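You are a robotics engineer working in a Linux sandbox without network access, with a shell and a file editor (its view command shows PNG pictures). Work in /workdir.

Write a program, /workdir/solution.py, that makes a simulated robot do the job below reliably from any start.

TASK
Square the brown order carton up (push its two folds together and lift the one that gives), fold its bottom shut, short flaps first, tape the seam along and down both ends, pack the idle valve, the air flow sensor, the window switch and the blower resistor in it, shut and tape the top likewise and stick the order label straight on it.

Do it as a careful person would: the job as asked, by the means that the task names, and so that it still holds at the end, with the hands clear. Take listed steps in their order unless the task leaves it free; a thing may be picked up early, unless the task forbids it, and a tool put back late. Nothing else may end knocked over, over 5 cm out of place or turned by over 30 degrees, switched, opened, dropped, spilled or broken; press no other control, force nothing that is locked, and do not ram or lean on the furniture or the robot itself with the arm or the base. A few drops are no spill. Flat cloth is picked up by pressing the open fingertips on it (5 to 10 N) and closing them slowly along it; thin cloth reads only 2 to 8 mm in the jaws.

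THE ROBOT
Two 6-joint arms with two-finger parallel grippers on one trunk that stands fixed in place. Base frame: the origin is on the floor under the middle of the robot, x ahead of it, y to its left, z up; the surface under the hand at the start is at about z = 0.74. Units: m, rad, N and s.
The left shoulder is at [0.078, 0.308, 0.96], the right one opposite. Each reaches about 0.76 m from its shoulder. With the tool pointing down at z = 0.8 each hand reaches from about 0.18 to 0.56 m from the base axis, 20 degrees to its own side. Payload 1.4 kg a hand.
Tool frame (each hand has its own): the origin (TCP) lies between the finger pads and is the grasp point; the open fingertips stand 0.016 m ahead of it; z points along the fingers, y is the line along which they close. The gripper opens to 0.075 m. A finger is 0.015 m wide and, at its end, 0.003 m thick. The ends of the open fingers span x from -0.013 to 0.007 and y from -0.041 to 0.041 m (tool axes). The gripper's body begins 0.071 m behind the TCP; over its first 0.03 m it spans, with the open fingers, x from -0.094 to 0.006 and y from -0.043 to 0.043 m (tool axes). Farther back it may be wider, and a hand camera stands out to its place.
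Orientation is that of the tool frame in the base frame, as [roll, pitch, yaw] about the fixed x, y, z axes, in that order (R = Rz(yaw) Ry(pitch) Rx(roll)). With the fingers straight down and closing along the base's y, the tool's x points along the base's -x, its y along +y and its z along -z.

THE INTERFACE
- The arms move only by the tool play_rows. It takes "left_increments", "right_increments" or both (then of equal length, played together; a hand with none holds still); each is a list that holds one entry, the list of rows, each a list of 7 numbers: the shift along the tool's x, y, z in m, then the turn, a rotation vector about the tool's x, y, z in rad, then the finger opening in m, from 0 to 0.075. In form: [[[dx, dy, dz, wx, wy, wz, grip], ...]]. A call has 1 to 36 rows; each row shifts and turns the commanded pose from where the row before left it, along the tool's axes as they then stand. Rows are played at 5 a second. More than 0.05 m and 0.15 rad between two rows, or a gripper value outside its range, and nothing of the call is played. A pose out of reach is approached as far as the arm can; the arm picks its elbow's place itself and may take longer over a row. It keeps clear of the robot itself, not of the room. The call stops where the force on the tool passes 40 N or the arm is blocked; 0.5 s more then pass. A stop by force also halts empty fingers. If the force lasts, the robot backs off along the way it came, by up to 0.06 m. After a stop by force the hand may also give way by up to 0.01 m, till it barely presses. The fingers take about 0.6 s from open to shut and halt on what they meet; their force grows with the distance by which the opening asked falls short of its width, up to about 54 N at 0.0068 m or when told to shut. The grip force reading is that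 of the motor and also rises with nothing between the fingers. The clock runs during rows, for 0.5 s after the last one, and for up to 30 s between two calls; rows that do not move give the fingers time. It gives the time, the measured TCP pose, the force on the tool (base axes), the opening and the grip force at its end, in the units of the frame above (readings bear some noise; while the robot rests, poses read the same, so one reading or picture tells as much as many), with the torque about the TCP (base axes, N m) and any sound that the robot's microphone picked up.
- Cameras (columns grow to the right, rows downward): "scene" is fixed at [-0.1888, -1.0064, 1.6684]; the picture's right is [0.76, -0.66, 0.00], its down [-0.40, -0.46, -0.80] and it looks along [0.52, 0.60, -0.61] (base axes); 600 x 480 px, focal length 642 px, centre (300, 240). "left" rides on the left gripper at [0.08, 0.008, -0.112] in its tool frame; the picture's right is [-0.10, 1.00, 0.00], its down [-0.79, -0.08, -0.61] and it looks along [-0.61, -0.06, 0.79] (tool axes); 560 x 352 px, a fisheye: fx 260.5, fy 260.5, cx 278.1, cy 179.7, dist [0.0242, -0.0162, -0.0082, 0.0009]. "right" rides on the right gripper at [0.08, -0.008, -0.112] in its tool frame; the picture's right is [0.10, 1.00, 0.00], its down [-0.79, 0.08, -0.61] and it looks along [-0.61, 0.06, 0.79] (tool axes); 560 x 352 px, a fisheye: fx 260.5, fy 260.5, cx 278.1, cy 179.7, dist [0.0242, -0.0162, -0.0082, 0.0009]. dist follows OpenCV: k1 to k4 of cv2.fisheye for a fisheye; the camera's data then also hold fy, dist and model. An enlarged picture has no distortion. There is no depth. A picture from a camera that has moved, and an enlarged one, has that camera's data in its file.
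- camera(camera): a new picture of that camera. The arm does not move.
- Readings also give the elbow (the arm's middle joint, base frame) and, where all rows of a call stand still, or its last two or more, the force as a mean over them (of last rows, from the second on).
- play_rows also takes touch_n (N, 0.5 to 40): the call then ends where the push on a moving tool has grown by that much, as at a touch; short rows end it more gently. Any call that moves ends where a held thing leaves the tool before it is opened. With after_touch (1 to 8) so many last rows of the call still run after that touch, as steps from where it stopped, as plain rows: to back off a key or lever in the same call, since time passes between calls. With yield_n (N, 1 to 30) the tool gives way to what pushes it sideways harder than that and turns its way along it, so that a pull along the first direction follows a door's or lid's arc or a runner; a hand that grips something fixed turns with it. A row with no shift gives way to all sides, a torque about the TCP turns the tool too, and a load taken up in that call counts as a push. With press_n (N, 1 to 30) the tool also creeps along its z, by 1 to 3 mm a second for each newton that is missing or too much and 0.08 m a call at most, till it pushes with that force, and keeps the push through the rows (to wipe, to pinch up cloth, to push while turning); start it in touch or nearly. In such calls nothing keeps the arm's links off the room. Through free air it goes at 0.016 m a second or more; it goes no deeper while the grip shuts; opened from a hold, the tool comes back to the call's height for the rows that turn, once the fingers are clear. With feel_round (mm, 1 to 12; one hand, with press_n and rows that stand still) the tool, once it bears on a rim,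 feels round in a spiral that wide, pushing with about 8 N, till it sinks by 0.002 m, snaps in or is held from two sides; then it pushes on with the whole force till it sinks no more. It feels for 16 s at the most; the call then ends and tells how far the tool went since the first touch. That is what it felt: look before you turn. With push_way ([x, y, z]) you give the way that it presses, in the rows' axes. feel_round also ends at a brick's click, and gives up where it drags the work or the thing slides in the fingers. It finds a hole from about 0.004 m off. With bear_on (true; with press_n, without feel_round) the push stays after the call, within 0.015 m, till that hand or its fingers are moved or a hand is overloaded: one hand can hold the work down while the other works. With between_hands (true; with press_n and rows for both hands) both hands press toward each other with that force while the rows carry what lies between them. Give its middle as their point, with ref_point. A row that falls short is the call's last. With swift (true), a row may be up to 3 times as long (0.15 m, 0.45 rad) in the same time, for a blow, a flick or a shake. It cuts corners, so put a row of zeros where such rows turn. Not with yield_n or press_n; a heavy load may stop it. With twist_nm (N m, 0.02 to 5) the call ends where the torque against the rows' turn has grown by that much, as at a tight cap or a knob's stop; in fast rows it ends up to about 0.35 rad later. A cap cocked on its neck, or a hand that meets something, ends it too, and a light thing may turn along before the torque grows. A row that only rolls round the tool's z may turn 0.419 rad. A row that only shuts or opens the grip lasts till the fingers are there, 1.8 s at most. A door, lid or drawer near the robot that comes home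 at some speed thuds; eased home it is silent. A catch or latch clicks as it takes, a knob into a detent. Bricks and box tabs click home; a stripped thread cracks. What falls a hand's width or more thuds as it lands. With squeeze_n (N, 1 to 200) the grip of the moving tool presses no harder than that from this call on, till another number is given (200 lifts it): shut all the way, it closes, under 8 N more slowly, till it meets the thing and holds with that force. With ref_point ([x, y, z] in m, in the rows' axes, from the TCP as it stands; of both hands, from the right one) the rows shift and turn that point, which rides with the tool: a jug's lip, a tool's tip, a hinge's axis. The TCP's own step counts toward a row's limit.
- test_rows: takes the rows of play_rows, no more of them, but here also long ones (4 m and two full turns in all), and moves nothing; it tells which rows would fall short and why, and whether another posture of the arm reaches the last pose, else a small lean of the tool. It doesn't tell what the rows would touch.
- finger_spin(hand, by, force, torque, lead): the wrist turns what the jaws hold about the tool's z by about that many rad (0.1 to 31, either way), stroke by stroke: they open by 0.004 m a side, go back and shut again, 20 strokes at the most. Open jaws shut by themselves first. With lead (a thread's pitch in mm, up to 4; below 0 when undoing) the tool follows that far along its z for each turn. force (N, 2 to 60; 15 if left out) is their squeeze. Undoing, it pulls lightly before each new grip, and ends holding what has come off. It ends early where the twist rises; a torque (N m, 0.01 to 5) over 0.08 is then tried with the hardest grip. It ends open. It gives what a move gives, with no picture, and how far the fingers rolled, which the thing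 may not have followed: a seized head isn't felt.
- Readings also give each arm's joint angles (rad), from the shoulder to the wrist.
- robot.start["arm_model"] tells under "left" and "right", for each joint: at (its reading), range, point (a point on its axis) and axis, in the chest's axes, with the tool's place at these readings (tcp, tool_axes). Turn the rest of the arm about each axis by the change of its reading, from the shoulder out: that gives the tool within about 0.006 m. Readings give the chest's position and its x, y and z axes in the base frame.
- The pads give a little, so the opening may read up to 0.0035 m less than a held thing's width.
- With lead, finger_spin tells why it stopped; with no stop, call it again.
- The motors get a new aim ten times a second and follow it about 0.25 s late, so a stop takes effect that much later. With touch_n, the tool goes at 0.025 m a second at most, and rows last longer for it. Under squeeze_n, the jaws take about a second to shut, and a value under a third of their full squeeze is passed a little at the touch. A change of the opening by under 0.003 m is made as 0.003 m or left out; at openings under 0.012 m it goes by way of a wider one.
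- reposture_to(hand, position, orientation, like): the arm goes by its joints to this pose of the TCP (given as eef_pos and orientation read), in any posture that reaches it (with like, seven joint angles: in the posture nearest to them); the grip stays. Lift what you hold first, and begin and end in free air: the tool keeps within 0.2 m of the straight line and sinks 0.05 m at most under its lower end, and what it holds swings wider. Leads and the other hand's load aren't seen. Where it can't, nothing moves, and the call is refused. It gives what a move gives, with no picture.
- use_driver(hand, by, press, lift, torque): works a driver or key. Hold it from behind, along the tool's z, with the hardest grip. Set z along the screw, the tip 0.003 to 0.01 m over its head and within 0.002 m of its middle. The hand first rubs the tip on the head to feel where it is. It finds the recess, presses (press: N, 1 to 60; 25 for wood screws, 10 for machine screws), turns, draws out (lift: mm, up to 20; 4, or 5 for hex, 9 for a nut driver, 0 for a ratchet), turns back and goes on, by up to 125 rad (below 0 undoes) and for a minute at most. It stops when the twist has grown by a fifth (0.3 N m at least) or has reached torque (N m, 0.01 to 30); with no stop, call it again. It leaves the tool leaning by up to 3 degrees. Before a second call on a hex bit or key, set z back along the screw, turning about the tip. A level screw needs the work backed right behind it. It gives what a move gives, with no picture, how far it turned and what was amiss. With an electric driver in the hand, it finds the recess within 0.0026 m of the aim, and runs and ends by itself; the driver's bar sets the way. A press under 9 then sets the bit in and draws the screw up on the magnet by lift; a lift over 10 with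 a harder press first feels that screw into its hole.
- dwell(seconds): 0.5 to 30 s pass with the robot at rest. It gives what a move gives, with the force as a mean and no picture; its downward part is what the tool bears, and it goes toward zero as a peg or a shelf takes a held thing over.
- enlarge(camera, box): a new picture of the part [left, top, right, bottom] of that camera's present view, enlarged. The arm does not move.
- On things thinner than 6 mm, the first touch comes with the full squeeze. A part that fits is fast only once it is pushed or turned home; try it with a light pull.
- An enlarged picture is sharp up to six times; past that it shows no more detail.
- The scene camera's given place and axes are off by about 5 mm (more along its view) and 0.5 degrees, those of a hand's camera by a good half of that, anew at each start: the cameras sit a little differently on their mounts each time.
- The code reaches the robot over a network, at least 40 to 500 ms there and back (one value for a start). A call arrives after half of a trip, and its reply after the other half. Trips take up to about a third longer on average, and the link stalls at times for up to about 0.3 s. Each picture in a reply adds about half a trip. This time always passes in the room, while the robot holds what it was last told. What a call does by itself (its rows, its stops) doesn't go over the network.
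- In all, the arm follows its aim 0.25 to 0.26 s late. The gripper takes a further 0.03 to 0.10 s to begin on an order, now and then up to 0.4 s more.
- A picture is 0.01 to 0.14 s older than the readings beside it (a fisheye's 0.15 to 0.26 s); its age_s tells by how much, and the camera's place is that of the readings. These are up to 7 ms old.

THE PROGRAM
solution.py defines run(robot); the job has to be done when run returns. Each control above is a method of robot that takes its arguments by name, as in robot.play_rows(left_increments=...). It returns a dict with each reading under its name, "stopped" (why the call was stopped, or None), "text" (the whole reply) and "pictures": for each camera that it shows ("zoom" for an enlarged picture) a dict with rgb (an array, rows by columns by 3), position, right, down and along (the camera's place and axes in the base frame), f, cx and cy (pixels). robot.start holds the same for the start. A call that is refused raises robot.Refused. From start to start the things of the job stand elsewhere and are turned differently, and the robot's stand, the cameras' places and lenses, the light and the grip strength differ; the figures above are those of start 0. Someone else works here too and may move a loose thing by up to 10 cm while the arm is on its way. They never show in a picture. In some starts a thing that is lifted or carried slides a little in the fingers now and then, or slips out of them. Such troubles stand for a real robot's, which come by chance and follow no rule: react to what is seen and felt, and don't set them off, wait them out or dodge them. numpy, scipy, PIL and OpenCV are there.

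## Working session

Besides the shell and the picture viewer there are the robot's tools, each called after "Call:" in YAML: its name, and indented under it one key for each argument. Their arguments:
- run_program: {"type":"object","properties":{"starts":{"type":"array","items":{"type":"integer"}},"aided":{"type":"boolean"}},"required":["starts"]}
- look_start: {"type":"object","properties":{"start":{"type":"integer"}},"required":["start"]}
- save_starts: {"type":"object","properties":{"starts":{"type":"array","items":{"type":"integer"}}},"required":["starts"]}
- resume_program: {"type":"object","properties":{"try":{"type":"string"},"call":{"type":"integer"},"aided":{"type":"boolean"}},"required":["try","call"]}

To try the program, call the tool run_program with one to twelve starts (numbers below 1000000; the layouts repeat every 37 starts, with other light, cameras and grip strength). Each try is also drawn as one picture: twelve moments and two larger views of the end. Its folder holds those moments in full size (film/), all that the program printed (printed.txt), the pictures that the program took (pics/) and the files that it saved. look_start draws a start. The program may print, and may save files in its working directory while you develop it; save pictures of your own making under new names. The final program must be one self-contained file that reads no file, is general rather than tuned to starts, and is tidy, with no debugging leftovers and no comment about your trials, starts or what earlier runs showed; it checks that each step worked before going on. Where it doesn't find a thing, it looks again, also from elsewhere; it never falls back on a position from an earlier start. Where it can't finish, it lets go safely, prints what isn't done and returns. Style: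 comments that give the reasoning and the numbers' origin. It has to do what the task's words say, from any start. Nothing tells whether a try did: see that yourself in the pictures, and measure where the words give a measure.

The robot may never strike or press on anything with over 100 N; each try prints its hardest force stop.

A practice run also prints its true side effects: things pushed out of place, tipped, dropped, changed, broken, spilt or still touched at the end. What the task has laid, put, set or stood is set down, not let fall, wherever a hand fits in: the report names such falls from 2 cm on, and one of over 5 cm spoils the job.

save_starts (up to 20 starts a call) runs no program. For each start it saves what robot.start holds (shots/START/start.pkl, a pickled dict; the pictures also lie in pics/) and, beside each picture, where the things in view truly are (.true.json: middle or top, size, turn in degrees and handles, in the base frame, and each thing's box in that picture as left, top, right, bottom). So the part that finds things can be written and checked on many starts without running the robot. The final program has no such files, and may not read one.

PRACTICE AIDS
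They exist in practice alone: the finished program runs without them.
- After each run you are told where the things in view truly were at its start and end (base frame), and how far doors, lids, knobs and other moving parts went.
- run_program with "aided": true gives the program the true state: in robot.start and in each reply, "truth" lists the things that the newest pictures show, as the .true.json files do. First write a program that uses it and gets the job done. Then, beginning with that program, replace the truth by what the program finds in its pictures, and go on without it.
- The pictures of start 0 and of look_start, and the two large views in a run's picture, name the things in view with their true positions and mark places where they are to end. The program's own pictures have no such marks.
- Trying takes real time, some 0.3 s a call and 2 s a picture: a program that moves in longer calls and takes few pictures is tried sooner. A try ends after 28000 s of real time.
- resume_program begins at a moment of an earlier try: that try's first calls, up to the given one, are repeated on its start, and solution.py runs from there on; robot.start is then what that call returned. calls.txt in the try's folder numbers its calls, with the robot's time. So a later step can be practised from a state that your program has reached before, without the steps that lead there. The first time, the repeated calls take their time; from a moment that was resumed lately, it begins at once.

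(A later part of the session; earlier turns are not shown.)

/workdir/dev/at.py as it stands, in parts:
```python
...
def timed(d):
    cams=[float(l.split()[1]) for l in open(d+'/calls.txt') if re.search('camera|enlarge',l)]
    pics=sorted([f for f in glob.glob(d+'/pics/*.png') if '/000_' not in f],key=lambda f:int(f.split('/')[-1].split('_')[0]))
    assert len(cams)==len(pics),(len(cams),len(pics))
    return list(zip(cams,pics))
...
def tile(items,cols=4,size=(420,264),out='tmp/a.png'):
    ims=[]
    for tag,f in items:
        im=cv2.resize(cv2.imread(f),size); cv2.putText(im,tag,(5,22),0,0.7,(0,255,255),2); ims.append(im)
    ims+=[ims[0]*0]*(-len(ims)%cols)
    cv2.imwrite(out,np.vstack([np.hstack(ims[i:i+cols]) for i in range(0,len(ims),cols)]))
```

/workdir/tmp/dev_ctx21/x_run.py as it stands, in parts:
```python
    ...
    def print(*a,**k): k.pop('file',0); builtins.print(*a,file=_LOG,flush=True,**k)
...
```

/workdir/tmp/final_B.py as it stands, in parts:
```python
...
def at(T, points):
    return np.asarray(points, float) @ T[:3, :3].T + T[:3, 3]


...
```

```bash
cd /workdir; cat dev/m_plan.py dev/m_body.py
```

```text
# ------------------------------------------------------------------ choosing poses and ways

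def grid(*values):
    return np.stack(np.meshgrid(*values, indexing="ij"), -1).reshape(-1, len(values)).astype(float)


def over(excess, tolerance):
    """A cost that is 0 without excess and 1 at the tolerance."""
    return (np.maximum(excess, 0) / tolerance) ** 2


def attitudes(side, point, leans=range(-30, 81, 10), swings=range(-45, 46, 15), rolls=range(-105, 106, 15)):
    """Tool orientations near a point: leaning away from the shoulder, swung to the side and rolled (degrees)."""
    lean, swing, roll = grid(leans, swings, rolls).T
    q = np.stack([heading(point - FOOT[side]) + 0 * lean, 0 * lean, 0 * lean, 180 - lean, swing, roll], -1)
    return forward(side, np.radians(q))[:, :3, :3]


def rise(R, normal):
    """By how many degrees the shut fingers rise from a face that their tips touch."""
    return np.degrees(np.arcsin((unit(RIDGE_WAY) @ np.swapaxes(R, -1, -2) @ normal).min(-1)))


def slippery(R, normal):
    """A cost: fingertips that meet a face with their straight edge foremost slide on it."""
    return over(-R[:, :, 0] @ normal - 0.1, 0.25)


def poking(point, R, normal):
    """Tool poses that put the foremost corner of the shut fingertips on a point of a face."""
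    corners = RIDGE_START @ np.swapaxes(R, 1, 2)
    return pose(point - corners[np.arange(len(R)), (corners @ normal).argmin(1)], R)


def swept(side, way, *load):
    """The balls (x, y, z, radius) that an arm fills on its way."""
    centres, radii = body_balls(side, inverse(side, np.array(way))[0], 0.022, *load)
    return np.c_[centres.reshape(-1, 3), np.tile(radii, len(way))]


def crowding(side, q, opening, taken):
    """A cost for postures that come near such balls. The robot keeps its arms some 0.03 apart."""
    centres, radii = body_balls(side, q, opening)
    free = (cdist(centres.reshape(-1, 3), taken[:, :3]) - taken[:, 3]).min(1).reshape(len(q), -1) - radii
    return (np.maximum(0.04 - free.min(1), 0) / 0.025) ** 3


def other(side):
    return LEFT if side == RIGHT else RIGHT


def parked(side):
    """The pose of an idle hand: drawn in and turned outward, high above the table."""
    return forward(side, np.radians([-5 if side == LEFT else -35, -15, 85, 75, 0, 0]))


class Planner(Arms):
    """Arms that know what stands round them."""

    def __init__(self, robot):
        super().__init__(robot)
        self.table = 0.74
        self.solids = {"trunk": TRUNK}

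    def boxes(self, *without):
        """All solids but these, given by name or as boxes."""
        return [box for name, boxes in self.solids.items() for box in boxes if name not in without and box not in without]

    def gaps(self, side, q, boxes, opening=None, alone=False, load=None):
        """The centre of each ball of the arm and how clear it is of the table, the boxes and the other arm."""
        arm, mate = self.arm[side], self.arm[other(side)]
        load = arm.load if load is None else load
        centres, radii = body_balls(side, q, arm.grip if opening is None else opening, load)
        free = centres[..., 2] - self.table
        for box in boxes:
            free = np.minimum(free, box.distance(centres))
        # The hand and its load may also meet their own upper arm, whose balls come last.
        riding = len(FINGER) * 2 + len(PALM) + len(load)
        own = length(centres[..., :riding, None, :] - centres[..., None, -4:, :]) - radii[-4:]
        free[..., :riding] = np.minimum(free[..., :riding], own.min(-1))
        if not alone:
            balls, sizes = body_balls(mate.side, mate.q, mate.grip, mate.load)
            free = np.minimum(free, (cdist(centres.reshape(-1, 3), balls) - sizes).min(-1).reshape(free.shape))
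        return centres, free - radii

    def strain(self, side, poses, boxes, touching=2, **how):
        """Joint angles, and a cost that passes 1 as a joint nears its limit or a ball, but the first few, a box."""
        q, room = inverse(side, poses)
        cost = over(0.2 - room, 0.12) + 100 * (room < 0)
        near = room > -0.1
        free = self.gaps(side, q[near], boxes, **how)[1][:, touching:]
        cost[near] += ((np.maximum(0.025 - free, 0) / 0.018) ** 3).max(-1)
        return q, cost

    def choose(self, side, steps, boxes=None, liking=None, **how):
        """One pose from each step's options, so that the whole way is easy, clear and smooth. Gives its worst cost too."""
        total = before = None
        trail = []
        for k, options in enumerate(steps):
            q, cost = self.strain(side, options, boxes[k] if boxes else self.boxes(), **how)
            cost = cost + (liking[k] if liking else 0)
            keep = np.argsort(cost)[:400]
            q, cost = q[keep], cost[keep]
            onward = np.zeros((len(q), 1)) if k == 0 else total + 3 * cdist(q, before, "sqeuclidean")
            trail.append((options[keep], cost, onward.argmin(1)))
            total, before = cost + onward.min(1), q
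        way, worst, index = [], 0, total.argmin()
        for options, cost, came_from in trail[::-1]:
            way, worst, index = [options[index]] + way, max(worst, cost[index]), came_from[index]
        return way, worst

    def easiest(self, side, options, moves, boxes, liking=0, **how):
        """The option that is best at its worst when it is carried through these moves, and that cost."""
        costs = np.zeros(len(options))
        for k, move in enumerate(moves):
            hopeful = np.argsort(costs + liking)[:600 if k else None]
            costs[np.setdiff1d(np.arange(len(costs)), hopeful)] = np.inf
            costs[hopeful] = np.maximum(costs[hopeful], self.strain(side, move @ options[hopeful], boxes, **how)[1])
        return options[(costs + liking).argmin()], (costs + liking).min()

    def beside(self, side, options, lift, boxes, opening, taken):
        """The easiest of these poses, reached from that high above, that keeps off the balls taken by the other arm, and its cost."""
        q, cost = self.strain(side, options, boxes, touching=4, opening=opening, alone=True)
        cost += self.strain(side, pose(lift * Z) @ options, boxes, touching=4, opening=opening, alone=True)[1]
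        good = np.argsort(cost)[:2500]
        cost = cost[good] + crowding(side, q[good], opening, taken) + (1 + options[good, 2, 2])
        return options[good[cost.argmin()]], cost.min()

    def route(self, side, goal, opening):
        """A clear joint path: the shortest way through a cloud of postures, checked link by link."""
        arm, boxes = self.arm[side], self.boxes()
        ends = np.array([arm.q, goal])
        opening = max(opening, arm.grip)
        end_centres, end_free = self.gaps(side, ends, boxes, opening)

        def link(a, b, step):
            return np.linspace(a, b, 2 + int(np.abs((b - a) * SWEEP).max() / step))

        def clear(a, b, margin):
            # The ends may lie close to something, so the margin opens like a funnel from them.
            centres, free = self.gaps(side, link(a, b, 0.008), boxes, opening)
            funnel = (end_free[:, None] + 0.2 * length(centres - end_centres[:, None])).min(0)
            return (free > np.minimum(margin, funnel - 0.004)).all()

        random = np.random.default_rng(0)
        tools = forward(side, ends)[random.integers(2, size=150)]
        away = random.uniform((-0.1, -0.1, 0), (0.06, 0.1, 0.25), (150, 3)) - 0.05 * tools[:, :3, 2]
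        backed, room = inverse(side, pose(away * random.uniform(0.2, 1, (150, 1))) @ tools)
        loose = ends[0] + random.uniform(size=(150, 1)) * (goal - ends[0]) + random.normal(0, 0.35, (150, 6))
        raised = [q - (0, shoulder, 0, 0, 0, 0) for q in np.linspace(*ends, 5) for shoulder in (0.2, 0.4, 0.6, 0.8)]
        # A long way over something is found sooner among few postures.
        clouds = [np.vstack([backed[room > 0.03][:count], np.clip(more, LOW + 0.1, HIGH - 0.1)]) for count, more in ((150, loose), (12, raised))]
        for margin, cloud in product((0.03, 0.015, 0.005), clouds):
            nodes = np.array([*ends, *(q for q in cloud if clear(q, q, margin))]) if not clear(*ends, margin) else ends
            lengths = cdist(nodes * SWEEP, nodes * SWEEP) + 0.02
            for _ in range(300):
                before = dijkstra(lengths, indices=0, return_predecessors=True)[1]
                if before[1] < 0:
                    break
                chain = [1]
                while chain[0]:
                    chain.insert(0, before[chain[0]])
                links = list(zip(chain, chain[1:]))
                blocked = [pair for pair in links if not clear(*nodes[list(pair)], margin)]
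                if not blocked:
                    return [q for pair in links for q in [*link(*nodes[list(pair)], 0.03)[1:], nodes[pair[1]]]]
                for pair in blocked:
                    lengths[pair] = 0
        raise Missed("the %s arm finds no clear way" % side)

    def go(self, side, T, opening=None):
        """Through free air to a pose. The jaws shut only half way there, or they could catch again what they have let go."""
        arm = self.arm[side]
        opening = arm.grip if opening is None else opening
        goal, room = inverse(side, T)
        if room < -0.05:
            raise Missed("the %s arm cannot reach" % side)
        path = self.route(side, np.clip(goal, LOW, HIGH), opening)
        openings = np.where(np.arange(len(path) + 1) < len(path) / 2, max(opening, arm.grip), opening)
        self.play({side: path}, push={side: 0 * Z}, grip={side: openings})
        if apart(arm.tool, T)[0] > 0.05:
            arm.slacken()
            self.command_afresh(arm)
            raise Missed("the %s arm is blocked on its way" % side)

    def go_both(self, poses):
        """With shut jaws. The arm whose goal is the clearer of the other arm goes first."""
        room = {side: self.gaps(side, inverse(side, T)[0], [], 0)[1][6:].min() for side, T in poses.items()}
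        first = max(room, key=room.get)
        if room[first] < 0.02:
            self.make_room(first)
        for side in (first, other(first)):
            self.go(side, poses[side], 0)

    def park(self, side):
        if apart(parked(side), self.arm[side].aim)[0] > 0.01:
            self.go(side, parked(side))

    def make_room(self, side):
        self.park(other(side))

    def set_down(self, side, way, short=np.inf):
        """Down along these poses, open just enough unless the hand stays that far short, and back."""
        arm = self.arm[side]
        self.go(side, way[0])
        self.settle(side, within=0.003)
        self.line({side: way[1:]}, pace=0.008)
        trace(self, side, 'down %.4f' % arm.gap)
        if arm.tool[2, 3] > way[-1][2, 3] + short:
            self.line({side: way[-2::-1]}, pace=0.014)
            raise Missed("something is in the way")
        arm.empty()
        self.stay([side])
        self.set_grip(side, max(arm.gap, 0.04) + 0.016)
        self.line({side: way[-2::-1]}, pace=0.014)

    def let_go(self):
        """After a mishap: stop pushing, draw the hands up, put back what they still hold, and park them."""
        for side, arm in self.arm.items():
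            if not (arm.holding and len(arm.load)):
                arm.empty()
                with suppress(Failed):
                    self.set_grip(side, arm.gap + 0.02 if arm.gap > 0.001 else 0, push={side: 0 * Z})
            with suppress(Failed):
                for _ in range(4):            # till no finger can be hooked under a flap
                    self.line({side: pose(0.03 * Z - 0.02 * arm.aim[:3, 2]) @ arm.aim}, pace=0.008, push={side: 0 * Z})
                    if self.gaps(side, arm.q, self.solids.get("carton", []), alone=True)[1].min() > 0.03:
                        break
        for side in SIDES + SIDES:            # the first may have to wait for the second
            with suppress(Failed):
                if self.arm[side].holding:
                    self.set_down(side, [pose(z * Z) @ self.arm[side].taken_at for z in (0.05, 0)])
                self.arm[side].empty()
                self.park(side)

# ------------------------------------------------------------------ what may collide
# The arm and hand are a set of balls, everything else is boxes.

# One finger: x, distance outward from its pad, z and radius. It is a triangular
# plate, straight along its +x edge and thickening towards the palm.
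FINGER = np.array([[0.000, 0.000, 0.010, 0.006], [-0.008, 0.001, -0.006, 0.009], [-0.003, 0.006, -0.026, 0.010],
                   [-0.031, 0.006, -0.026, 0.011], [-0.008, 0.012, -0.053, 0.016], [-0.045, 0.012, -0.053, 0.018],
                   [-0.078, 0.010, -0.063, 0.016]])
# Palm, motor, camera stalk, camera and the ends of the fingers' rails: x, y, z and radius.
PALM = np.array([[-0.044, 0, -0.092, 0.049], [-0.044, 0, -0.135, 0.036], [0.010, 0, -0.138, 0.014],
                 [0.048, 0, -0.132, 0.014], [0.088, 0, -0.125, 0.028]]
                + [[x, y, -0.08, 0.012] for x in (-0.012, -0.076) for y in (-0.037, 0.037)])
# The four long edges of the shut fingers: where each begins at the tip, and the way it runs.
RIDGE_START = np.array([[x, y, 0.016] for x in (0.007, -0.008) for y in (0.003, -0.003)])
RIDGE_WAY = np.array([[x, y, -1] for x in (0, -1) for y in (0.36, -0.36)])


def hand_balls(opening):
    fingers = [(FINGER + [0, opening / 2, 0, 0]) * [1, sign, 1, 1] for sign in (1, -1)]
    return np.vstack([np.stack(fingers, 1).reshape(-1, 4), PALM])


def body_balls(side, q, opening, load=np.zeros((0, 4))):
    """Centres (... x n x 3) and radii of the balls of hand, load and arm; the two fingertips come first."""
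    T, points, axes = skeleton(side, q)
    riding = np.vstack([hand_balls(opening), load])
    shoulder, elbow, cuff, wrist = (points[..., k, :] for k in range(1, 5))
    # The forearm is cranked: it leaves the elbow 0.06 m off the joint.
    chord = unit(cuff - elbow)
    crank = cuff - 0.245 * (np.cos(FORE_BEND) * chord + np.sin(FORE_BEND) * cross(axes[..., 1, :], chord))
    links = [(wrist, 0.04), (wrist + 0.062 * axes[..., 4, :], 0.044), (cuff, 0.048), (elbow, 0.06)]
    links += [(cuff + t * (crank - cuff), 0.042) for t in (0.2, 0.4, 0.6, 0.8, 1.0)]
    links += [(shoulder + t * (elbow - shoulder), 0.048) for t in (0.0, 0.25, 0.5, 0.75)]
    centres = np.concatenate([riding[:, :3] @ np.swapaxes(T[..., :3, :3], -1, -2) + T[..., None, :3, 3],
                              np.stack([centre for centre, _ in links], -2)], -2)
    return centres, np.concatenate([riding[:, 3], [radius for _, radius in links]])


class Box:
    """A box, given by a frame and its lowest and highest corner in that frame."""

    SIGNS = np.array([[x, y, z] for x in (-1, 1) for y in (-1, 1) for z in (-1, 1)])

    def __init__(self, frame, low, high):
        self.frame = frame @ pose((np.asarray(low) + high) / 2)
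        self.half = (np.asarray(high) - low) / 2

    def distance(self, points):
        """Below 0 inside."""
        beyond = np.abs((points - self.frame[:3, 3]) @ self.frame[:3, :3]) - self.half
        return length(np.maximum(beyond, 0)) + np.minimum(beyond.max(-1), 0)

    def entry(self, starts, ways, margin=0.0):
        """After how many of their ways rays enter the box; infinite where they miss it."""
        ways = ways @ self.frame[:3, :3] + 1e-9
        middle, half = (self.frame[:3, 3] - starts) @ self.frame[:3, :3] / ways, (self.half + margin) / np.abs(ways)
        first = np.maximum((middle - half).max(-1), 0)
        return np.where(first < (middle + half).min(-1), first, np.inf)

    def corners(self):
        return at(self.frame, self.SIGNS * self.half)

    def points(self):
        return at(self.frame, grid(*(np.linspace(-1, 1, count) for count in (7, 5, 4))) * self.half)

    def placed(self, frame):
        return Box(frame @ self.frame, -self.half, self.half)


# The beam that carries both arms, and the mast behind them, as the scene camera shows them.
TRUNK = [Box(pose(), (-0.1, -0.44, 0.77), (0.17, 0.44, 0.85)), Box(pose(), (-0.1, -0.07, 0), (0.04, 0.07, 1.7))]
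```

```bash
cd /workdir; cat dev/m_carry.py; cat runs/116_start187/printed.txt
```

```text
# ------------------------------------------------------------------ carrying and turning the carton

PINCH_OPENING = 0.065                         # jaws that meet a flap 45 degrees askew then pass its edge by 0.01


class Carrying(Folding):

    def places(self, yaws):
        """Frames in which the carton would stand on the table, and the room round each."""
        frames = all_standing(np.arange(0.3, 0.63, 0.02), np.arange(-0.5, 0.2, 0.025), yaws, self.table + self.carton.height)
        room = self.room_round(frames, hull(self.carton.height))
        return frames[room > 0.02], room[room > 0.02]

    def carried(self, place):
        """The carton's frames on its way to a place, in sixths, its lowest corner 0.03 over the table."""
        middle, points = pose(-WALL / 2 * Z), hull(self.carton.height).corners()
        frames = [between(self.carton.frame @ middle, place @ middle, t) @ inv(middle) for t in np.linspace(0, 1, 7)]
        return np.array([pose((self.table + 0.03 - at(frame, points)[:, 2].min()) * Z) @ frame for frame in frames] + [place])

    def pinches(self):
        """The best holds on the middle of a long flap, where a lift does not shear the carton. Of a lying carton
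        it is the upper one; the jaws may meet it up to 45 degrees too steep, for they tip the carton up anyway.
        The flap then stays bent by a quarter of that, so each hold is given with it bent and with it straight."""
        carton, found = self.carton, []
        lying = carton.frame[2, 2] < 0.5
        holds = grid((-0.025, 0, 0.025), range(-70, 71, 10), (1, -1))
        for side, edge, sixths in product(SIDES, SIDES, range(4 if lying else 1)):
            if carton.crease(edge)[2, 3] > self.table + 0.05:
                meets = astride(holds, carton, edge, 0, -15 * sixths, FLAP - BITE)
                grips = np.stack([astride(holds, carton, edge, bend, bend, FLAP - BITE) for bend in (-4 * sixths, 0)], 1)
                boxes = self.boxes("carton") + carton.boxes(**{edge: 180})
                q, costs = self.strain(side, np.array([meets, pose(0.04 * carton.frame[:3, 2]) @ meets]), boxes, opening=PINCH_OPENING, alone=True)
                costs = costs.max(0) + crowding(side, q[0], PINCH_OPENING, swept(other(side), [parked(other(side))]))
                costs += 10 * np.abs(holds[:, 0]) + (holds[:, 1] / 100) ** 2 + 0.1 * sixths ** 2
                found += [(costs[k], side, sixths, meets[k], inv(carton.frame) @ grips[k]) for k in np.argsort(costs)[:20]]
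        if not found:
            raise Failed("no flap of the carton can be taken")
        return [pinch for pinch in found if pinch[0] < min(pinch[0] for pinch in found) + 2]

    def plan_carry(self, goal):
        """The hold and the way that bring the carton nearest to the goal."""
        carton, yaw = self.carton, heading(self.carton.frame[:3, 0])
        goal = goal @ pose(R=rot(Z, 180 * (goal[:3, 0] @ carton.frame[:3, 0] < 0)))
        places = np.concatenate([[goal], self.places(yaw + np.arange(-60, 61, 20))[0]])
        shortfall, plans = remoteness(places, goal), []
        shortfall = 8 * shortfall + (shortfall > 0.005)
        for cost, side, sixths, meet, (grip, straight) in self.pinches():
            room = inverse(side, pose(0.05 * Z) @ places @ grip)[1]
            for k in np.argsort(shortfall + over(0.2 - room, 0.12)).take([0, 1, 5, 25, 125], mode="clip"):
                frames = self.carried(places[k])[sixths:]
                worst = self.strain(side, frames @ grip, self.boxes("carton"), opening=0, alone=True)[1].max()
                cramped = over(0.025 - self.room_round(frames[1:], hull(carton.height), 1).min(), 0.015)
                plans.append((cost + worst + cramped + shortfall[k], side, meet, grip, straight, frames))
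        return min(plans, key=lambda plan: plan[0])

    def carry_towards(self, goal):
        """Take the carton by a long flap, stand it up if it lies, and carry it as near to the goal as one hold allows."""
        carton = self.carton
        cost, side, meet, grip, straight, frames = self.plan_carry(goal)
        arm, askew = self.arm[side], apart(meet, carton.frame @ straight)[1]
        note(self, side, [meet, frames[-1] @ grip], [cost, 1000 + np.degrees(askew), 1000 + remoteness(frames[-1], goal)])
        before = pose(0.04 * carton.frame[:3, 2]) @ meet
        self.make_room(side)
        self.go(side, before, PINCH_OPENING)
        self.settle(side, within=0.003)
        self.line({side: meet}, pace=0.012)
        # Jaws that meet the flap askew bend it up as they shut, so they rise meanwhile.
        gap = 2 * CARD + BITE * np.tan(askew)
        self.set_grip(side, gap, 3, squeeze_n=30)
        self.line({side: pose((FLAP - BITE) * np.sin(askew) * Z) @ meet}, pace=0.005, grip={side: (gap, 0)})
        try:
            self.grasp(side, (CARD / 4, 3 * CARD), 30)
        except Missed:                        # going straight up, the lower finger would hook the carton
            self.line({side: [meet, before]}, pace=0.012)
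            raise
        trace(self, side, 'pinch %.4f' % arm.gap)
        arm.weight = CARTON_WEIGHT
        try:
            self.line({side: list(frames[:-1] @ grip)}, pace=0.018)
            trace(self, side, 'over %.4f' % arm.gap)
            self.line({side: [frames[-1] @ grip, frames[-1] @ straight]}, pace=0.008)
        finally:
            carton.frame = arm.tool @ inv(grip)
        arm.empty()
        self.set_grip(side, 0.04)
        self.line({side: pose(0.045 * Z) @ arm.aim})
        self.expect(Carton(frames[-1] @ pose(R=rot(Z, 180 * (frames[-1][:3, 0] @ goal[:3, 0] < 0))), carton.height, carton.shear, carton.folded))
        self.face(side, self.carton.corners(), 0.38)              # from right above a flap its outline tells little

    def move_towards(self, goal):
        """It is shoved if it is too heavy to hang by a flap, or has no standing one within reach."""
        if self.packed or self.carton.folded[RIGHT] or self.carton.frame[2, 2] > 0.5 and self.pinches()[0][0] > 15:
            return self.shove_carton(goal)
        try:
            self.carry_towards(goal)
            self.find_carton(shear=5)
        except Missed as trouble:
            self.report(trouble)
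            self.find_fallen()

    def find_fallen(self):
        """It lies, or stands with the end up by which it was held."""
        likeliest, rival, _ = [carton for carton in self.carton.resting(self.table) if carton.frame[2, 2] > -0.5]
        self.expect(likeliest)
        self.let_go()
        self.find_carton([rival], shear=5)

    def plan_turn(self, frame, pivot, goal):
        """Where the fingertips go on the short walls, the moves that they make together, and the cost."""
        start, end, axis = at(frame, pivot), at(goal, pivot), frame[:3, 0]
        reach = np.hypot(SHORT / 2 + CARD + abs(pivot[1]), self.carton.height + pivot[2])
        moves = [pose(), pose((*end[:2], self.table + reach + 0.015) - start), pose(end - start)]
        tips, costs = {}, []
        for side in SIDES:
            outward = axis * np.sign(axis[1] * FOOT[side][1])
            spot = start + (LONG / 2 + CARD) * outward
            R = attitudes(side, spot, range(-30, 81, 10), range(-70, 71, 10))
            R = R[rise(R, outward) > 8]
            # The carton swings round, so the hand keeps behind the whole plane of its wall.
            balls = hand_balls(0)[6:]
            R = R[(((balls[:, :3] - TIP) @ np.swapaxes(R, 1, 2)) @ outward - balls[:, 3]).min(1) > 0.008]
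            off, liking = pose(0.025 * outward), over(25 - rise(R, outward), 25) + slippery(R, outward)
            tips[side], cost = self.easiest(side, poking(spot, R, outward), moves + [off, moves[-1] @ off], self.boxes("carton"),
                                            liking, opening=0, alone=True)
            costs.append(cost)
        return tips, moves, max(costs)

    def quarter_turn(self, pivot, goal):
        """Two fingertips take the carton by its short walls, off its balance, and lift: it swings round under them."""
        carton, axis = self.carton, self.carton.frame[:3, 0]
        tips, moves, cost = self.plan_turn(carton.frame, pivot, goal)
        outward = {side: axis * np.sign(axis[1] * FOOT[side][1]) for side in SIDES}
        note(self, RIGHT, [tips[RIGHT]], [cost])
        self.go_both({side: pose(0.025 * outward[side]) @ tips[side] for side in SIDES})
        self.settle(*SIDES)
        self.line(tips, pace=0.005)
        self.stay(SIDES, 4, push={side: -10 * outward[side] for side in SIDES})       # the joints' give takes 3 N of it
        for arm in self.arm.values():
            arm.weight, arm.weight_at = CARTON_WEIGHT / 2, TIP
        self.line({side: moves[1] @ tips[side] for side in SIDES}, pace=0.006, rest=5)
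        trace(self, LEFT, 'up'); trace(self, RIGHT, 'up'); TRACE and box_true(self)
        # Fingertips that have lost the carton spring together by 0.04 and more; then they keep above it.
        end = moves[1 if length(self.arm[LEFT].tip - self.arm[RIGHT].tip) < LONG - 0.015 else 2]
        self.line({side: end @ tips[side] for side in SIDES}, pace=0.006)
        for arm in self.arm.values():
            arm.weight = 0
        self.stay(SIDES, 6, push=dict.fromkeys(SIDES, 0 * Z))
        self.line({side: pose(0.025 * outward[side]) @ end @ tips[side] for side in SIDES}, pace=0.012)
        self.expect(Carton(goal, carton.height, carton.shear, carton.folded))

    def onto_side(self, frame):
        """The pivot, level with the balance of the carton, that lays it on a long wall in its place, and how it then lies."""
        height = self.carton.height
        return (0, -0.06, -0.064), frame @ pose((0, height / 2, SHORT / 2 + CARD - height), rot(X, -90))

    def turning_cost(self, frame):
        room = self.room_round(frame[None], hull(self.carton.height))[0]
        return self.plan_turn(frame, *self.onto_side(frame))[2] + over(0.06 - room, 0.04) + over(frame[0, 3] - FARTHEST, 0.06)

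    def turn_upright(self):
        """The taped bottom makes the carton stiff enough to be held between two fingertips. First it is shoved
        round until its ends face the two hands."""
        for attempt in range(12):
            before, frame, height = self.carton, self.carton.frame, self.carton.height
            if frame[2, 2] < -0.5:
                return self.expect(Carton(frame @ pose(-WALL * Z, rot(X, 180)), WALL + CARD / 2))
            if frame[2, 2] > 0.5:
                places, room = self.places(range(-95, -69, 5))
                places = places[np.argsort(over(0.08 - room, 0.04) + over(places[:, 0, 3] - FARTHEST, 0.04) + 8 * remoteness(places, frame))[:60:5]]
                goal = self.better_place(frame, places, self.turning_cost, 0.2 * 1.5 ** attempt)
                if goal is not None:
                    self.shove_carton(goal)
                    continue
                save(self, 'shoved')
                self.quarter_turn(*self.onto_side(frame))
            else:
                way = np.sign(frame[2, 1])
                self.quarter_turn((0, 0, 0.012 - WALL), frame @ pose((0, -way * (SHORT + CARD) / 2, -height / 2), rot(X, 90 * way)))
            self.find_carton([before] + [carton for carton in self.carton.resting(self.table)[1:] if carton.frame[2, 2] < -0.5])
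        raise Failed("the carton cannot be turned over")
   47 s: done finding the things
  109 s: done making room
  186 s: done squaring the carton up
  206 s: stopped in row 28 (left hand): the arm was blocked (arm near the robot's body); the commanded pose is now the measured one
  237 s: stopped in row 28 (left hand): the arm was blocked (arm near the robot's body); the commanded pose is now the measured one
  268 s: stopped in row 28 (left hand): the arm was blocked (arm near the robot's body); the commanded pose is now the measured one
  299 s: stopped in row 28 (left hand): the arm was blocked (arm near the robot's body); the commanded pose is now the measured one
  330 s: stopped in row 29 (left hand): the arm was blocked (arm near the robot's body); the commanded pose is now the measured one
  362 s: stopped in row 28 (left hand): the arm was blocked (arm near the robot's body); the commanded pose is now the measured one
  394 s: stopped in row 28 (left hand): the arm was blocked (arm near the robot's body); the commanded pose is now the measured one
  425 s: stopped in row 28 (left hand): the arm was blocked (arm near the robot's body); the commanded pose is now the measured one
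  455 s: stopped in row 28 (left hand): the arm was blocked (arm near the robot's body); the commanded pose is now the measured one
Stopped: the carton cannot be brought within reach. Not done: standing it up, folding the bottom, taping the bottom, turning it over, packing the parts, folding the top, taping the top, putting the tape gun back, laying the label on, pressing the label down.
```

```bash
cd /workdir; cat dev/m_label.py dev/m_job.py; cat runs/116_start182/printed.txt; cat dev/dry.py dev/at.py
```

```text
# ------------------------------------------------------------------ the label
# Held by its free end, the tab, it bends a third of the way along, and the rest droops by 15 degrees.

TAB, REST, DROOP = LABEL[0] / 3, LABEL[0] * 2 / 3, 15
# Ways to hold the tab: place along its edge, turn on it and which way round. The jaws take 0.018 of the 0.024 that overhang.
TAB_HOLDS = grid((-0.02, 0, 0.02), range(-45, 46, 15), (1, -1))
TAB_WAYS = arm_plane(np.radians(TAB_HOLDS[:, 1]))[0]
TAB_GRIPS = held_at(TAB_HOLDS[:, :1] * Y + (0.018 - TAB - 0.007 * np.abs(TAB_WAYS[:, 1:2])) * X, frame_zy(TAB_WAYS, TAB_HOLDS[:, 2:] * Z))


def tab_frame(bend):
    """On the bend, turned with the tab, in the frame of the lying label."""
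    return pose((TAB - LABEL[0] / 2) * X, rot(Y, bend))


def hanging_boxes(tab, droop=DROOP):
    half = LABEL[1] / 2
    return [Box(tab, (-TAB, -half, 0), (0, half, 0)), Box(tab @ pose(R=rot(Y, droop)), (0, -half, 0), (REST, half, 0))]


class Labelling(Packing):

    label_hold = None                         # once it is off the feeder: the hand, its grip and the bend to lay it with

    def look_for_label(self):
        points = Box(self.label, -LABEL / 2, LABEL / 2).corners()
        side = min(SIDES, key=lambda side: length(points[0] - FOOT[side]))
        self.make_room(side)
        self.find_label([self.look_at(side, points, 0.25, again) for again in range(2)])

    def bend_costs(self, side, labels, bends, boxes):
        """For each label and grip the best bend of the tab, and its cost there and with the label lifted."""
        poses = np.array([[labels[:, None] @ pose(lift) @ tab_frame(bend) @ TAB_GRIPS for bend in bends] for lift in (0 * Z, 0.025 * X + 0.085 * Z)])
        costs = self.strain(side, poses, boxes, touching=10, opening=0.02, alone=True)[1].max(0)
        costs += (np.array(bends)[:, None, None] / 40) ** 2
        return np.array(bends)[costs.argmin(0)], costs.min(0)

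    def plan_label(self, frame):
        """It goes amid either long flap, either way round, as the sheet shows it."""
        places = np.array([frame @ standing(0, y, yaw, CARD / 2) for y in (FLAP / 2, -FLAP / 2) for yaw in (0, 180)])
        boxes, plans = self.boxes("carton") + [hull(WALL, CARD / 2).placed(frame)], []
        for side in SIDES:
            first, taking = self.bend_costs(side, self.label @ pose([0 * X, -0.03 * X - 0.015 * Z]), (10, 20, 30), boxes)
            last, laying = self.bend_costs(side, places, (22, 32, 42), boxes)
            # The other hand has to help, and the left one hardly gets past the right arm for that.
            laying += over(length(places[:, None, :2, 3] - FOOT[other(side)][:2]) - 0.62, 0.04) + 3 * (side == RIGHT)
            costs = taking.max(0) + laying + 15 * np.abs(TAB_HOLDS[:, 0]) + (TAB_HOLDS[:, 1] / 50) ** 2
            place, hold = np.unravel_index(costs.argmin(), costs.shape)
            plans.append((costs.min(), side, TAB_GRIPS[hold], first[0, hold], places[place], last[place, hold]))
        return min(plans, key=lambda plan: plan[0])

    def take_label(self, side, grip, bend):
        T, ahead = self.label @ tab_frame(bend) @ grip, self.label[:3, 0]
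        self.make_room(side)
        self.go(side, pose(-0.03 * ahead) @ T, 0.055)
        self.line({side: T}, pace=0.008)
        self.settle(side)
        self.set_grip(side, 0, 6, squeeze_n=200)
        self.line({side: pose(0.012 * ahead + 0.07 * Z) @ T}, pace=0.005)

    def true_grip(self, side, grip):
        """How the label really hangs in the jaws, as the other hand sees it. Held beside its middle, it twists by some 10 degrees."""
        def slip(x, y, yaw, twist):
            return standing(x, y, yaw, 0) @ pose(R=rot(X, twist))

        arm = self.arm[side]
        tab, arm.load = arm.tool @ inv(grip), arm.load[:0]
        self.solids["label"], views = hanging_boxes(tab), []
        for again in range(5):
            views.append(self.look_at(other(side), np.vstack(corners_of(self.solids["label"])), 0.25, again))
            found, match = fit(patches_of(views, "paper", at(tab, 0.02 * X), 0.1),
                               lambda droop, *move: corners_of(hanging_boxes(tab @ slip(*move), droop)),
                               np.array([DROOP, 0, 0, 0, 0]), (3, 0.005, 0.005, 5, 6), 30)
            print('  hanging', found, match); DRY or cv2.imwrite('seen%04d.jpg' % NCALL[0], overlay(views[-1], hanging_boxes(tab @ slip(*found[1:]), found[0])))
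            if again and match > 0.95 - 0.12 * again:
                del self.solids["label"]
                return inv(slip(*found[1:])) @ grip
        del self.solids["label"]
        raise Missed("the label does not hang in the jaws")

    def lay_label(self, place, side, grip, bend):
        """Its far edge comes down first, where it belongs, and the hand swings round that edge. Then the other
        hand presses it on, so that the glue lets go of the lower finger."""
        helper, ahead = other(side), place[:3, 0]
        swing = [pose(REST * ((1 - np.cos(angle)) * ahead + np.sin(angle) * Z)) @ place @ tab_frame(bend)
                 for angle in np.radians(np.linspace(bend + DROOP, 0, 5))]
        balls = at(inv(grip) @ pose(R=rot(Y, DROOP)), grid((0.01, 0.04, 0.065), (-0.025, 0.025), [0]))
        self.arm[side].load = np.c_[balls, np.full(len(balls), 0.018)]
        self.make_room(side)
        self.go(side, pose(0.035 * Z) @ swing[0] @ grip)
        grip = self.true_grip(side, grip)
        self.line({side: pose(0.02 * Z) @ swing[0] @ grip}, pace=0.005)
        self.settle(side, within=0.001)
        self.line({side: swing[0] @ grip}, pace=0.003)
        self.line({side: [tab @ grip for tab in swing]}, pace=0.003)
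        save(self, 'laid')
        spots = at(place, grid((0.03, 0.045), (-0.02, 0, 0.02), [0]))
        options = np.concatenate([poking(spot, attitudes(helper, spot, range(-20, 61, 10)), Z) for spot in spots])
        press = self.beside(helper, options, 0.03, self.boxes(), 0, swept(side, [swing[-1] @ grip], self.arm[side].load))[0]
        self.go(helper, pose(0.03 * Z) @ press, 0)
        self.press_on(helper, press)
        # The hand rises as it opens, so that the lower finger stays where it is.
        opened = pose(0.008 * swing[-1][:3, 2]) @ swing[-1] @ grip
        self.line({side: opened}, pace=0.002, grip={side: 0.016})
        self.line({side: pose(-0.04 * swing[-1][:3, 0]) @ opened}, pace=0.004)
        self.line({helper: pose(0.03 * Z) @ press}, pace=0.006, push={helper: 0 * Z})

    def press_on(self, side, T):
        self.line({side: T}, pace=0.006)
        self.stay([side], 5, push={side: -8 * Z})

    def smooth_label(self):
        """A fingertip presses on all of it in turn; a stroke would drag the carton along."""
        place = self.carton.frame @ self.label_on_carton
        moves = pose(grid((0.044, 0, -0.044), (0, -0.025, 0.025), [0]) @ place[:3, :3].T)
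        plans = [(*self.easiest(side, poking(place[:3, 3], attitudes(side, place[:3, 3], range(-20, 51, 10), (-15, 0, 15)), Z),
                                moves, self.boxes(), touching=4, opening=0, alone=True), side) for side in SIDES]
        T, cost, side = min(plans, key=lambda plan: plan[1] + plan[0][2, 2])
        note(self, side, [T], [cost])
        self.make_room(side)
        self.go(side, pose(0.03 * Z) @ moves[0] @ T, 0)
        for move in moves:
            self.line({side: pose(0.015 * Z) @ move @ T}, pace=0.012)
            self.press_on(side, move @ T)
            trace(self, side, 'press')
            self.line({side: pose(0.015 * Z) @ move @ T}, pace=0.005, push={side: 0 * Z})
        self.check_label(place)

    def check_label(self, place):
        points, views = Box(place, -LABEL / 2, LABEL / 2).corners(), []
        for side in SIDES:
            self.make_room(side)
            views.append(self.look_at(side, points, 0.3))
            found, match = fit(patches_of(views, "paper", place[:3, 3], 0.1), lambda *move: [Box(place @ standing(*move, 0), -LABEL / 2, LABEL / 2).corners()],
                               np.zeros(3), (0.006, 0.006, 4))
            print('  label', found, match); label_true(self, side)
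            if match > 0.8 and abs(found[2]) < 6:
                return
        raise Failed("the label does not sit straight on the carton")

    def fetch_label(self):
        """First the carton is shoved to where both hands reach its top."""
        for _ in range(4):
            frame = self.carton.frame
            places, room = self.places(heading(frame[:3, 0]) + np.array([-15, 0, 15, 30]))
            goal = self.better_place(frame, places[np.argsort(over(0.1 - room, 0.04) + 6 * remoteness(places, frame))[:150:10]],
                                     lambda place: self.plan_label(place)[0], 1.5)
            if goal is None:
                break
            self.shove_carton(goal)
        self.look_for_label()
        cost, side, grip, first, place, last = self.plan_label(self.carton.frame)
        note(self, side, [self.label @ tab_frame(first) @ grip, place @ tab_frame(last) @ grip], [cost])
        self.take_label(side, grip, first)
        self.label_on_carton, self.label_hold = inv(self.carton.frame) @ place, (side, grip, last)

    def stick_label(self):
        if self.label_hold is None:
            self.fetch_label()
        if self.arm[self.label_hold[0]].grip == 0:
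            self.lay_label(self.carton.frame @ self.label_on_carton, *self.label_hold)

# ------------------------------------------------------------------ the job

class Job(Labelling):

    def steps(self):
        return [("finding the things", self.find_all),
                ("making room", self.clear_gun),
                ("squaring the carton up", self.square_up),
                ("standing it up", self.stand_up),
                ("folding the bottom", self.fold_flaps),
                ("taping the bottom", self.tape_seam),
                ("turning it over", self.turn_upright),
                ("packing the parts", self.pack),
                ("folding the top", self.fold_flaps),
                ("taping the top", self.tape_seam),
                ("putting the tape gun back", self.return_gun),
                ("laying the label on", self.stick_label),
                ("pressing the label down", self.smooth_label)]

    def persist(self, step):
        """After a mishap: let go, look at the carton, and go on with the step from how things then stand."""
        for _ in range(6):
            try:
                return step()
            except Missed as trouble:
                self.report(trouble); print('MISSED', trouble)
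                self.let_go()
                if self.gun is not None and "gun" not in self.solids:
                    self.look_for_gun()
                if self.carton:
                    self.find_carton()
        step()


def run(robot):
    job = Job(robot)
    steps = job.steps()
    try:
        while steps:
            job.persist(steps[0][1])
            job.report("done " + steps.pop(0)[0])
    except Exception as trouble:              # whatever has gone wrong, the hands still have to let go
        print("Stopped: %s. Not done: %s." % (trouble, ", ".join(name for name, _ in steps)))
    job.let_go()
   52 s: done finding the things
  115 s: done making room
  198 s: done squaring the carton up
  288 s: done standing it up
  441 s: done folding the bottom
  617 s: done taping the bottom
  725 s: done turning it over
  910 s: the right jaws have not got the thing (gap 0.0000 m)
 1067 s: done packing the parts
 1212 s: done folding the top
 1378 s: done taping the top
 1425 s: done putting the tape gun back
 1465 s: the left arm is blocked on its way
 1510 s: the label does not hang in the jaws
 1556 s: the label does not hang in the jaws
 1602 s: the label does not hang in the jaws
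 1648 s: the label does not hang in the jaws
 1695 s: the label does not hang in the jaws
Stopped: the label does not hang in the jaws. Not done: laying the label on, pressing the label down.
"""dry.py [starts|all] [-v]: run solution.py on a purely kinematic robot with perception stubbed"""
import os; os.environ['OMP_NUM_THREADS']=os.environ['OPENBLAS_NUM_THREADS']='1'
import pickle,sys,io,contextlib,traceback,time,copy,signal,multiprocessing as mp
src=open('/workdir/solution.py').read(); src=src[:src.index('import os as _os')] if 'import os as _os' in src else src
exec(compile(src,'/workdir/solution.py','exec'))
W=_U(open('/workdir/dev/worlds.pkl','rb')).load()
LOG=[];CLOCK=[0]
def call(self,control,**a):
    CLOCK[0]+=a.get('seconds',0)+.3+sum([.5+.2*len(a[k][0]) for k in a if k.endswith('increments')][:1]); self.readings['clock']=CLOCK[0]
    for h,arm in self.arm.items():
        T=forward(h,arm.q-arm.unread(arm.q)); self.readings[h+'_eef_pos']=T[:3,3]; self.readings[h+'_orientation']=Rotation.from_matrix(T[:3,:3]).as_euler('xyz'); self.readings[h+'_finger_gap']=arm.grip
    return dict(self.readings,stopped=None,text='heard: rip, rip',pictures=dict(self.robot.start['pictures'],zoom=self.robot.start['pictures']['scene']))
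Arms.call=call; save=lambda g,name='',**k:LOG.append('[%s]'%name); TRACE=0
trace=rep=angles=zoomat=hzoom=lambda *a,**k:None
def note(g,side,way,costs): LOG.append('%s%s %.1f'%(sys._getframe(1).f_code.co_name[:6],side[0].upper(),min(costs)))
play0=Arms.play
def play(self,paths,**k):
    for h,p in paths.items():
        q,m=inverse(h,forward(h,np.array(p)))
        if m.min()<.0: LOG.append('LOW(%s %s %.2f)'%([f.name for f in traceback.extract_stack() if f.name not in ('play','line','stay','go')][-1],h[0],m.min()))
    return play0(self,paths,**k)
Arms.play=play
exec(open('/workdir/dev/stubs.py').read())
def one(s):
    class Fake:
        start=pickle.load(open('/workdir/shots/%d/start.pkl'%s,'rb')); world=copy.deepcopy(W[s])
        class Refused(Exception): pass
    LOG.clear();CLOCK[0]=41;t=time.time();out=io.StringIO();signal.signal(signal.SIGALRM,lambda *a:1/0);signal.alarm(500)
    try:
        with contextlib.redirect_stdout(out): run(Fake())
        end='ok'
    except Failed as e: end='FAILED '+str(e)+' in '+'>'.join(f.name for f in traceback.extract_tb(e.__traceback__)[2:])
    except Exception: end=traceback.format_exc()[-400:]
    signal.alarm(0)
    log=LOG if '-v' in sys.argv else [l for l in LOG if not l.split()[-1].replace('.','').replace('-','').isdigit() and l[0]!='[' or l[0]!='[' and float(l.split()[-1])>float(os.environ.get('OVER',2))]
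    return '%d: %s => %s (sim %.0f cpu %.0f)'%(s,', '.join(log),end,CLOCK[0],time.time()-t)+('\n'+out.getvalue() if '-p' in sys.argv else '')
if __name__=='__main__':
    a=[x for x in sys.argv[1:] if x[0]!='-']; starts=range(37) if a==['all'] else [int(x) for x in a] or [12]
    with mp.Pool(2) as p:
        for r in p.imap(one,starts): print(r,flush=True)
"""pictures of a run by robot time"""
import cv2,glob,re,numpy as np
def timed(d):
    cams=[float(l.split()[1]) for l in open(d+'/calls.txt') if re.search('camera|enlarge',l)]
    pics=sorted([f for f in glob.glob(d+'/pics/*.png') if '/000_' not in f],key=lambda f:int(f.split('/')[-1].split('_')[0]))
    assert len(cams)==len(pics),(len(cams),len(pics))
    return list(zip(cams,pics))
def when(d,text): return [float(l.split()[0]) for l in open(d+'/printed.txt') if text in l][0]
def tile(items,cols=4,size=(420,264),out='tmp/a.png'):
    ims=[]
    for tag,f in items:
        im=cv2.resize(cv2.imread(f),size); cv2.putText(im,tag,(5,22),0,0.7,(0,255,255),2); ims.append(im)
    ims+=[ims[0]*0]*(-len(ims)%cols)
    cv2.imwrite(out,np.vstack([np.hstack(ims[i:i+cols]) for i in range(0,len(ims),cols)]))
```

```bash
cd /workdir; cat > tmp/t.py <<'E'
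exec(open('dev/at.py').read())
d='runs/116_start182'
it=[('%d %s'%(t,f.split('_')[-1][:-4]),f) for t,f in timed(d) if 1415<t<1515]
print(len(it)); tile(it[:20])
E
python3 tmp/t.py; awk '$2>1420 && $2<1515' runs/116_start182/calls.txt | tr '\n' ';'; ls runs/116_start182 runs/116_start182/film; cat dev/m_arm.py
```

```text
11
610 1421.3 s dwell;611 1421.5 s camera;612 1424.0 s play_rows;613 1425.2 s dwell;614 1425.4 s camera;615 1430.0 s play_rows;616 1434.2 s play_rows;617 1435.4 s dwell;618 1435.6 s camera;619 1438.1 s play_rows;620 1439.4 s dwell;621 1439.6 s camera;622 1448.4 s play_rows;623 1450.1 s play_rows;624 1451.7 s play_rows;625 1452.8 s play_rows;626 1453.9 s play_rows;627 1455.0 s play_rows;628 1457.2 s play_rows;629 1460.9 s play_rows;630 1464.5 s play_rows;631 1465.4 s reposture_to;632 1467.0 s play_rows;633 1468.9 s play_rows;634 1470.4 s play_rows;635 1472.3 s play_rows;636 1477.1 s play_rows;637 1479.1 s play_rows;638 1480.3 s dwell;639 1480.5 s camera;640 1480.8 s camera;641 1486.7 s play_rows;642 1489.9 s play_rows;643 1491.1 s dwell;644 1491.3 s camera;645 1494.8 s play_rows;646 1496.0 s dwell;647 1496.3 s camera;648 1498.8 s play_rows;649 1500.0 s dwell;650 1500.2 s camera;651 1504.0 s play_rows;652 1505.3 s dwell;653 1505.5 s camera;654 1508.3 s play_rows;655 1509.5 s dwell;656 1509.7 s camera;657 1511.7 s play_rows;658 1513.6 s play_rows;runs/116_start182:
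calls.txt
film
film.png
pics
printed.txt
solution.py

runs/116_start182/film:
00_0s.png
01_46s.png
02_105s.png
03_151s.png
04_286s.png
05_395s.png
06_617s.png
07_848s.png
08_1050s.png
09_1230s.png
10_1517s.png
11_1757s.png

# ------------------------------------------------------------------ moving the soft arms
# Each joint is a spring with dry friction. Both figures come from the lag of the
# joint readings behind the command, set against the force and torque readings.

STIFFNESS = np.array([76, 76, 76, 9.6, 9.4, 10])
# Beyond the motors, unseen by the readings, a joint has some play and sags for each metre of the
# hand's lever. These two come from matching the hand cameras' pictures over many postures.
PLAY = np.radians([0.16, 0.03, 0, 0, 0.09, 0.09])
SAG, HAND_BALANCE = np.radians([0, 1.0, 1.2, 3.2, 6.0, 0]), np.array([-0.04, 0, -0.13])


def friction_lag(q):
    return np.radians([0.38, max(0.3, 1.0 + 0.9 * np.sin(q[1])), 1.05, 0.9, 0.8, 0.67])


class Arm:
    """Where one arm is meant to be, and the command that gets it there."""

    def __init__(self, side, readings):
        self.side, self.readings = side, readings
        self.offset = np.zeros(6)             # how far each joint truly lies from its reading
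        self.mount = pose()                   # and the camera from its given place
        self.sliding = np.zeros(6)            # the way each joint last went, -1 to 1
        self.grip = float(np.clip(self.gap, 0, OPEN))
        self.slacken()
        self.empty()

    def slacken(self):
        self.q, self.sent, self.push = self.joints, self.reading, np.zeros(3)
        self.trim = np.zeros(6)               # what the spring model leaves unexplained

    def empty(self):
        self.held, self.taken_at = 0.0, None  # the width of what it holds, and the pose in which it took that
        self.load = np.zeros((0, 4))          # balls (x, y, z, radius) round it
        self.weight, self.weight_at, self.push_at = 0.0, TIP, TIP

    @property
    def reading(self):
        turn = Rotation.from_euler("xyz", self.readings[self.side + "_orientation"])
        return pose(self.readings[self.side + "_eef_pos"], turn.as_matrix())

    def unread(self, q):
        return self.offset - PLAY * self.sliding - SAG * lever(self.side, q, HAND_BALANCE)[:, 2]

    @property
    def joints(self):
        q = inverse(self.side, self.reading)[0]
        return q + self.unread(q)

    @property
    def tool(self):
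        return forward(self.side, self.joints)

    @property
    def tip(self):
        return at(self.tool, TIP)

    @property
    def aim(self):
        return forward(self.side, self.q)

    @property
    def lag(self):
        """From where the fingertips are meant to be to where they are."""
        return self.tip - at(self.aim, TIP)

    @property
    def gap(self):
        return self.readings[self.side + "_finger_gap"]

    @property
    def holding(self):
        return 0 < self.held < 3 * self.gap

    def command(self, q, push):
        """The pose to send so that friction, load and push leave the joints at q."""
        self.sliding = np.clip(self.sliding + (q - self.q) / np.radians(0.25), -1, 1)
        self.q, self.push = q, push
        torque = lever(self.side, q, self.push_at) @ push + lever(self.side, q, self.weight_at) @ (self.weight * Z)
        ahead = q - self.unread(q) + friction_lag(q) * self.sliding + self.trim + torque / STIFFNESS
        return forward(self.side, np.clip(ahead, LOW + [0, 0, 0.3, 0.005, 0.005, 0.005], HIGH - 0.005))

    def row_to(self, T, opening):
        step, self.sent = inv(self.sent) @ T, T
        return [float(value) for value in (*step[:3, 3], *turn_of(step[:3, :3]), opening)]


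class Arms:
    """Plays joint paths and straight lines on one arm or both."""

    def __init__(self, robot):
        self.robot = robot
        self.readings = dict(robot.start)
        self.arm = {side: Arm(side, self.readings) for side in SIDES}
        self.moving, self.heard = False, ""

    def call(self, control, **arguments):
        reply = getattr(self.robot, control)(**arguments)
        self.readings.update(reply)
        self.moving = control == "play_rows"
        self.heard += "".join(line for line in reply["text"].splitlines() if line.startswith("heard"))
        return reply

    def command_afresh(self, arm):
        """Rows count from the robot's command, which it replaces by the measured pose when a call is stopped or
        ends out of reach. This gives the command outright, or if that is refused, the measured pose."""
        for _ in range(2):
            turn = Rotation.from_matrix(arm.sent[:3, :3]).as_euler("xyz")
            with suppress(self.robot.Refused):
                if not self.call("reposture_to", hand=arm.side, position=arm.sent[:3, 3].tolist(), orientation=turn.tolist(),
                                 like=list(self.readings[arm.side + "_joint angles"]))["stopped"]:
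                    return
                for stopped in self.arm.values():
                    stopped.sent = stopped.reading
            arm.sent = arm.reading

    def play(self, paths, push=None, grip=None, **options):
        """paths: joint angles by side, one per row. push: the force to exert at the end. grip: the opening, or several from start to end."""
        count, steps = max(map(len, paths.values())), []
        arms = [self.arm[side] for side in paths]
        for arm, path in zip(arms, paths.values()):
            openings = np.ravel((grip or {}).get(arm.side, arm.grip)).clip(0, OPEN)
            openings = np.interp(range(1, count + 1), np.linspace(0, count, len(openings)), openings)
            forces = np.linspace(arm.push, (push or {}).get(arm.side, arm.push), count + 1)[1:]
            steps.append([(arm.command(path[min(k, len(path) - 1)], forces[k]), openings[k]) for k in range(count)])
            arm.grip = float(openings[-1])
        steps, done = list(zip(*steps)), 0
        while done < count:
            rows, begun = [], []
            while done < count and len(rows) < 36:
                # A row may span 0.05 m and 0.15 rad at most.
                pieces = int(1 + np.max([np.divide(apart(arm.sent, T), (0.048, 0.145)) for arm, (T, _) in zip(arms, steps[done])]))
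                rows.append([arm.row_to(between(arm.sent, T, 1 / pieces), opening) for arm, (T, opening) in zip(arms, steps[done])])
                begun.append(done + 1)
                done += pieces == 1
            reply = self.call("play_rows", **{side + "_increments": [list(own)] for side, own in zip(paths, zip(*rows))}, **options)
            brushed = re.search(r"in row (\d+).*left the tool", reply["stopped"] or "")
            if brushed and not any(arm.held for arm in self.arm.values()):        # a flap has touched both open fingers in passing
                done = begun[int(brushed[1]) - 1]
                for arm in self.arm.values():
                    arm.sent = arm.reading if arm in arms else arm.sent
                    self.command_afresh(arm)
            elif reply["stopped"]:
                for arm in self.arm.values():
                    arm.slacken()
                    self.command_afresh(arm)
                raise Missed(reply["stopped"])
            elif "out of reach" in reply["text"]:
                for arm in arms:
                    arm.sent = arm.reading if "would meet" in reply["text"] else arm.sent
                    self.command_afresh(arm)
        if any(arm.held and not arm.holding for arm in arms):
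            raise Missed("a thing has slipped out of the jaws")

    def line(self, ways, pace=0.025, rest=0, **options):
        """Straight lines through the poses given by side, at pace metres a row."""
        ways = {side: way if isinstance(way, list) else [way] for side, way in ways.items()}
        paths = {side: [] for side in ways}
        now = {side: self.arm[side].aim for side in ways}
        for k in range(max(map(len, ways.values()))):
            goal = {side: way[min(k, len(way) - 1)] for side, way in ways.items()}
            count = int(1 + np.max([np.divide(apart(now[side], goal[side]), (pace, 4 * pace)) for side in ways]))
            for side in ways:
                for i in range(1, count + 1):
                    q, room = inverse(side, between(now[side], goal[side], i / count))
                    if room < -0.1:
                        raise Missed("the %s arm cannot reach" % side)
                    paths[side].append(np.clip(q, LOW, HIGH))
            now = goal
        self.play({side: path + path[-1:] * rest for side, path in paths.items()}, **options)

    def stay(self, sides, rows=2, **options):
        self.play({side: [self.arm[side].q] * rows for side in sides}, **options)

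    def set_grip(self, side, opening, rows=4, **options):
        self.stay([side], rows, grip={side: opening}, **options)

    def grasp(self, side, widths, squeeze):
        """Shut the jaws on a thing whose width lies between these two."""
        arm = self.arm[side]
        self.set_grip(side, 0, 7, squeeze_n=squeeze)
        gap = arm.gap
        if not widths[0] < gap < widths[1]:
            TRACE and box_true(self)
            self.set_grip(side, OPEN)
            raise Missed("the %s jaws have not got the thing (gap %.4f m)" % (side, gap))
        arm.held, arm.taken_at = gap, arm.aim

    def settle(self, *sides, within=0.0015):
        """In free air: trim the command until the joints read what they should."""
        for _ in range(3):
            off = [arm for arm in map(self.arm.get, sides) if length(at(arm.tool, arm.push_at) - at(arm.aim, arm.push_at)) > within]
            if not off:
                return
            for arm in off:
                short = arm.q - arm.joints
                wrong = np.abs(short) > np.radians(0.12)
                onward = wrong & (short * arm.sliding > 0.8 * np.abs(short))
                arm.trim = np.clip(arm.trim + short * np.where(onward, 1.0, 0.5 * wrong), -0.06, 0.06)
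                arm.sliding = np.where(wrong, np.sign(short), arm.sliding)
            self.stay([arm.side for arm in off])

    def wait(self, seconds):
        self.call("dwell", seconds=seconds)

    def report(self, news):
        print("%5.0f s: %s" % (self.readings["clock"], news))
```

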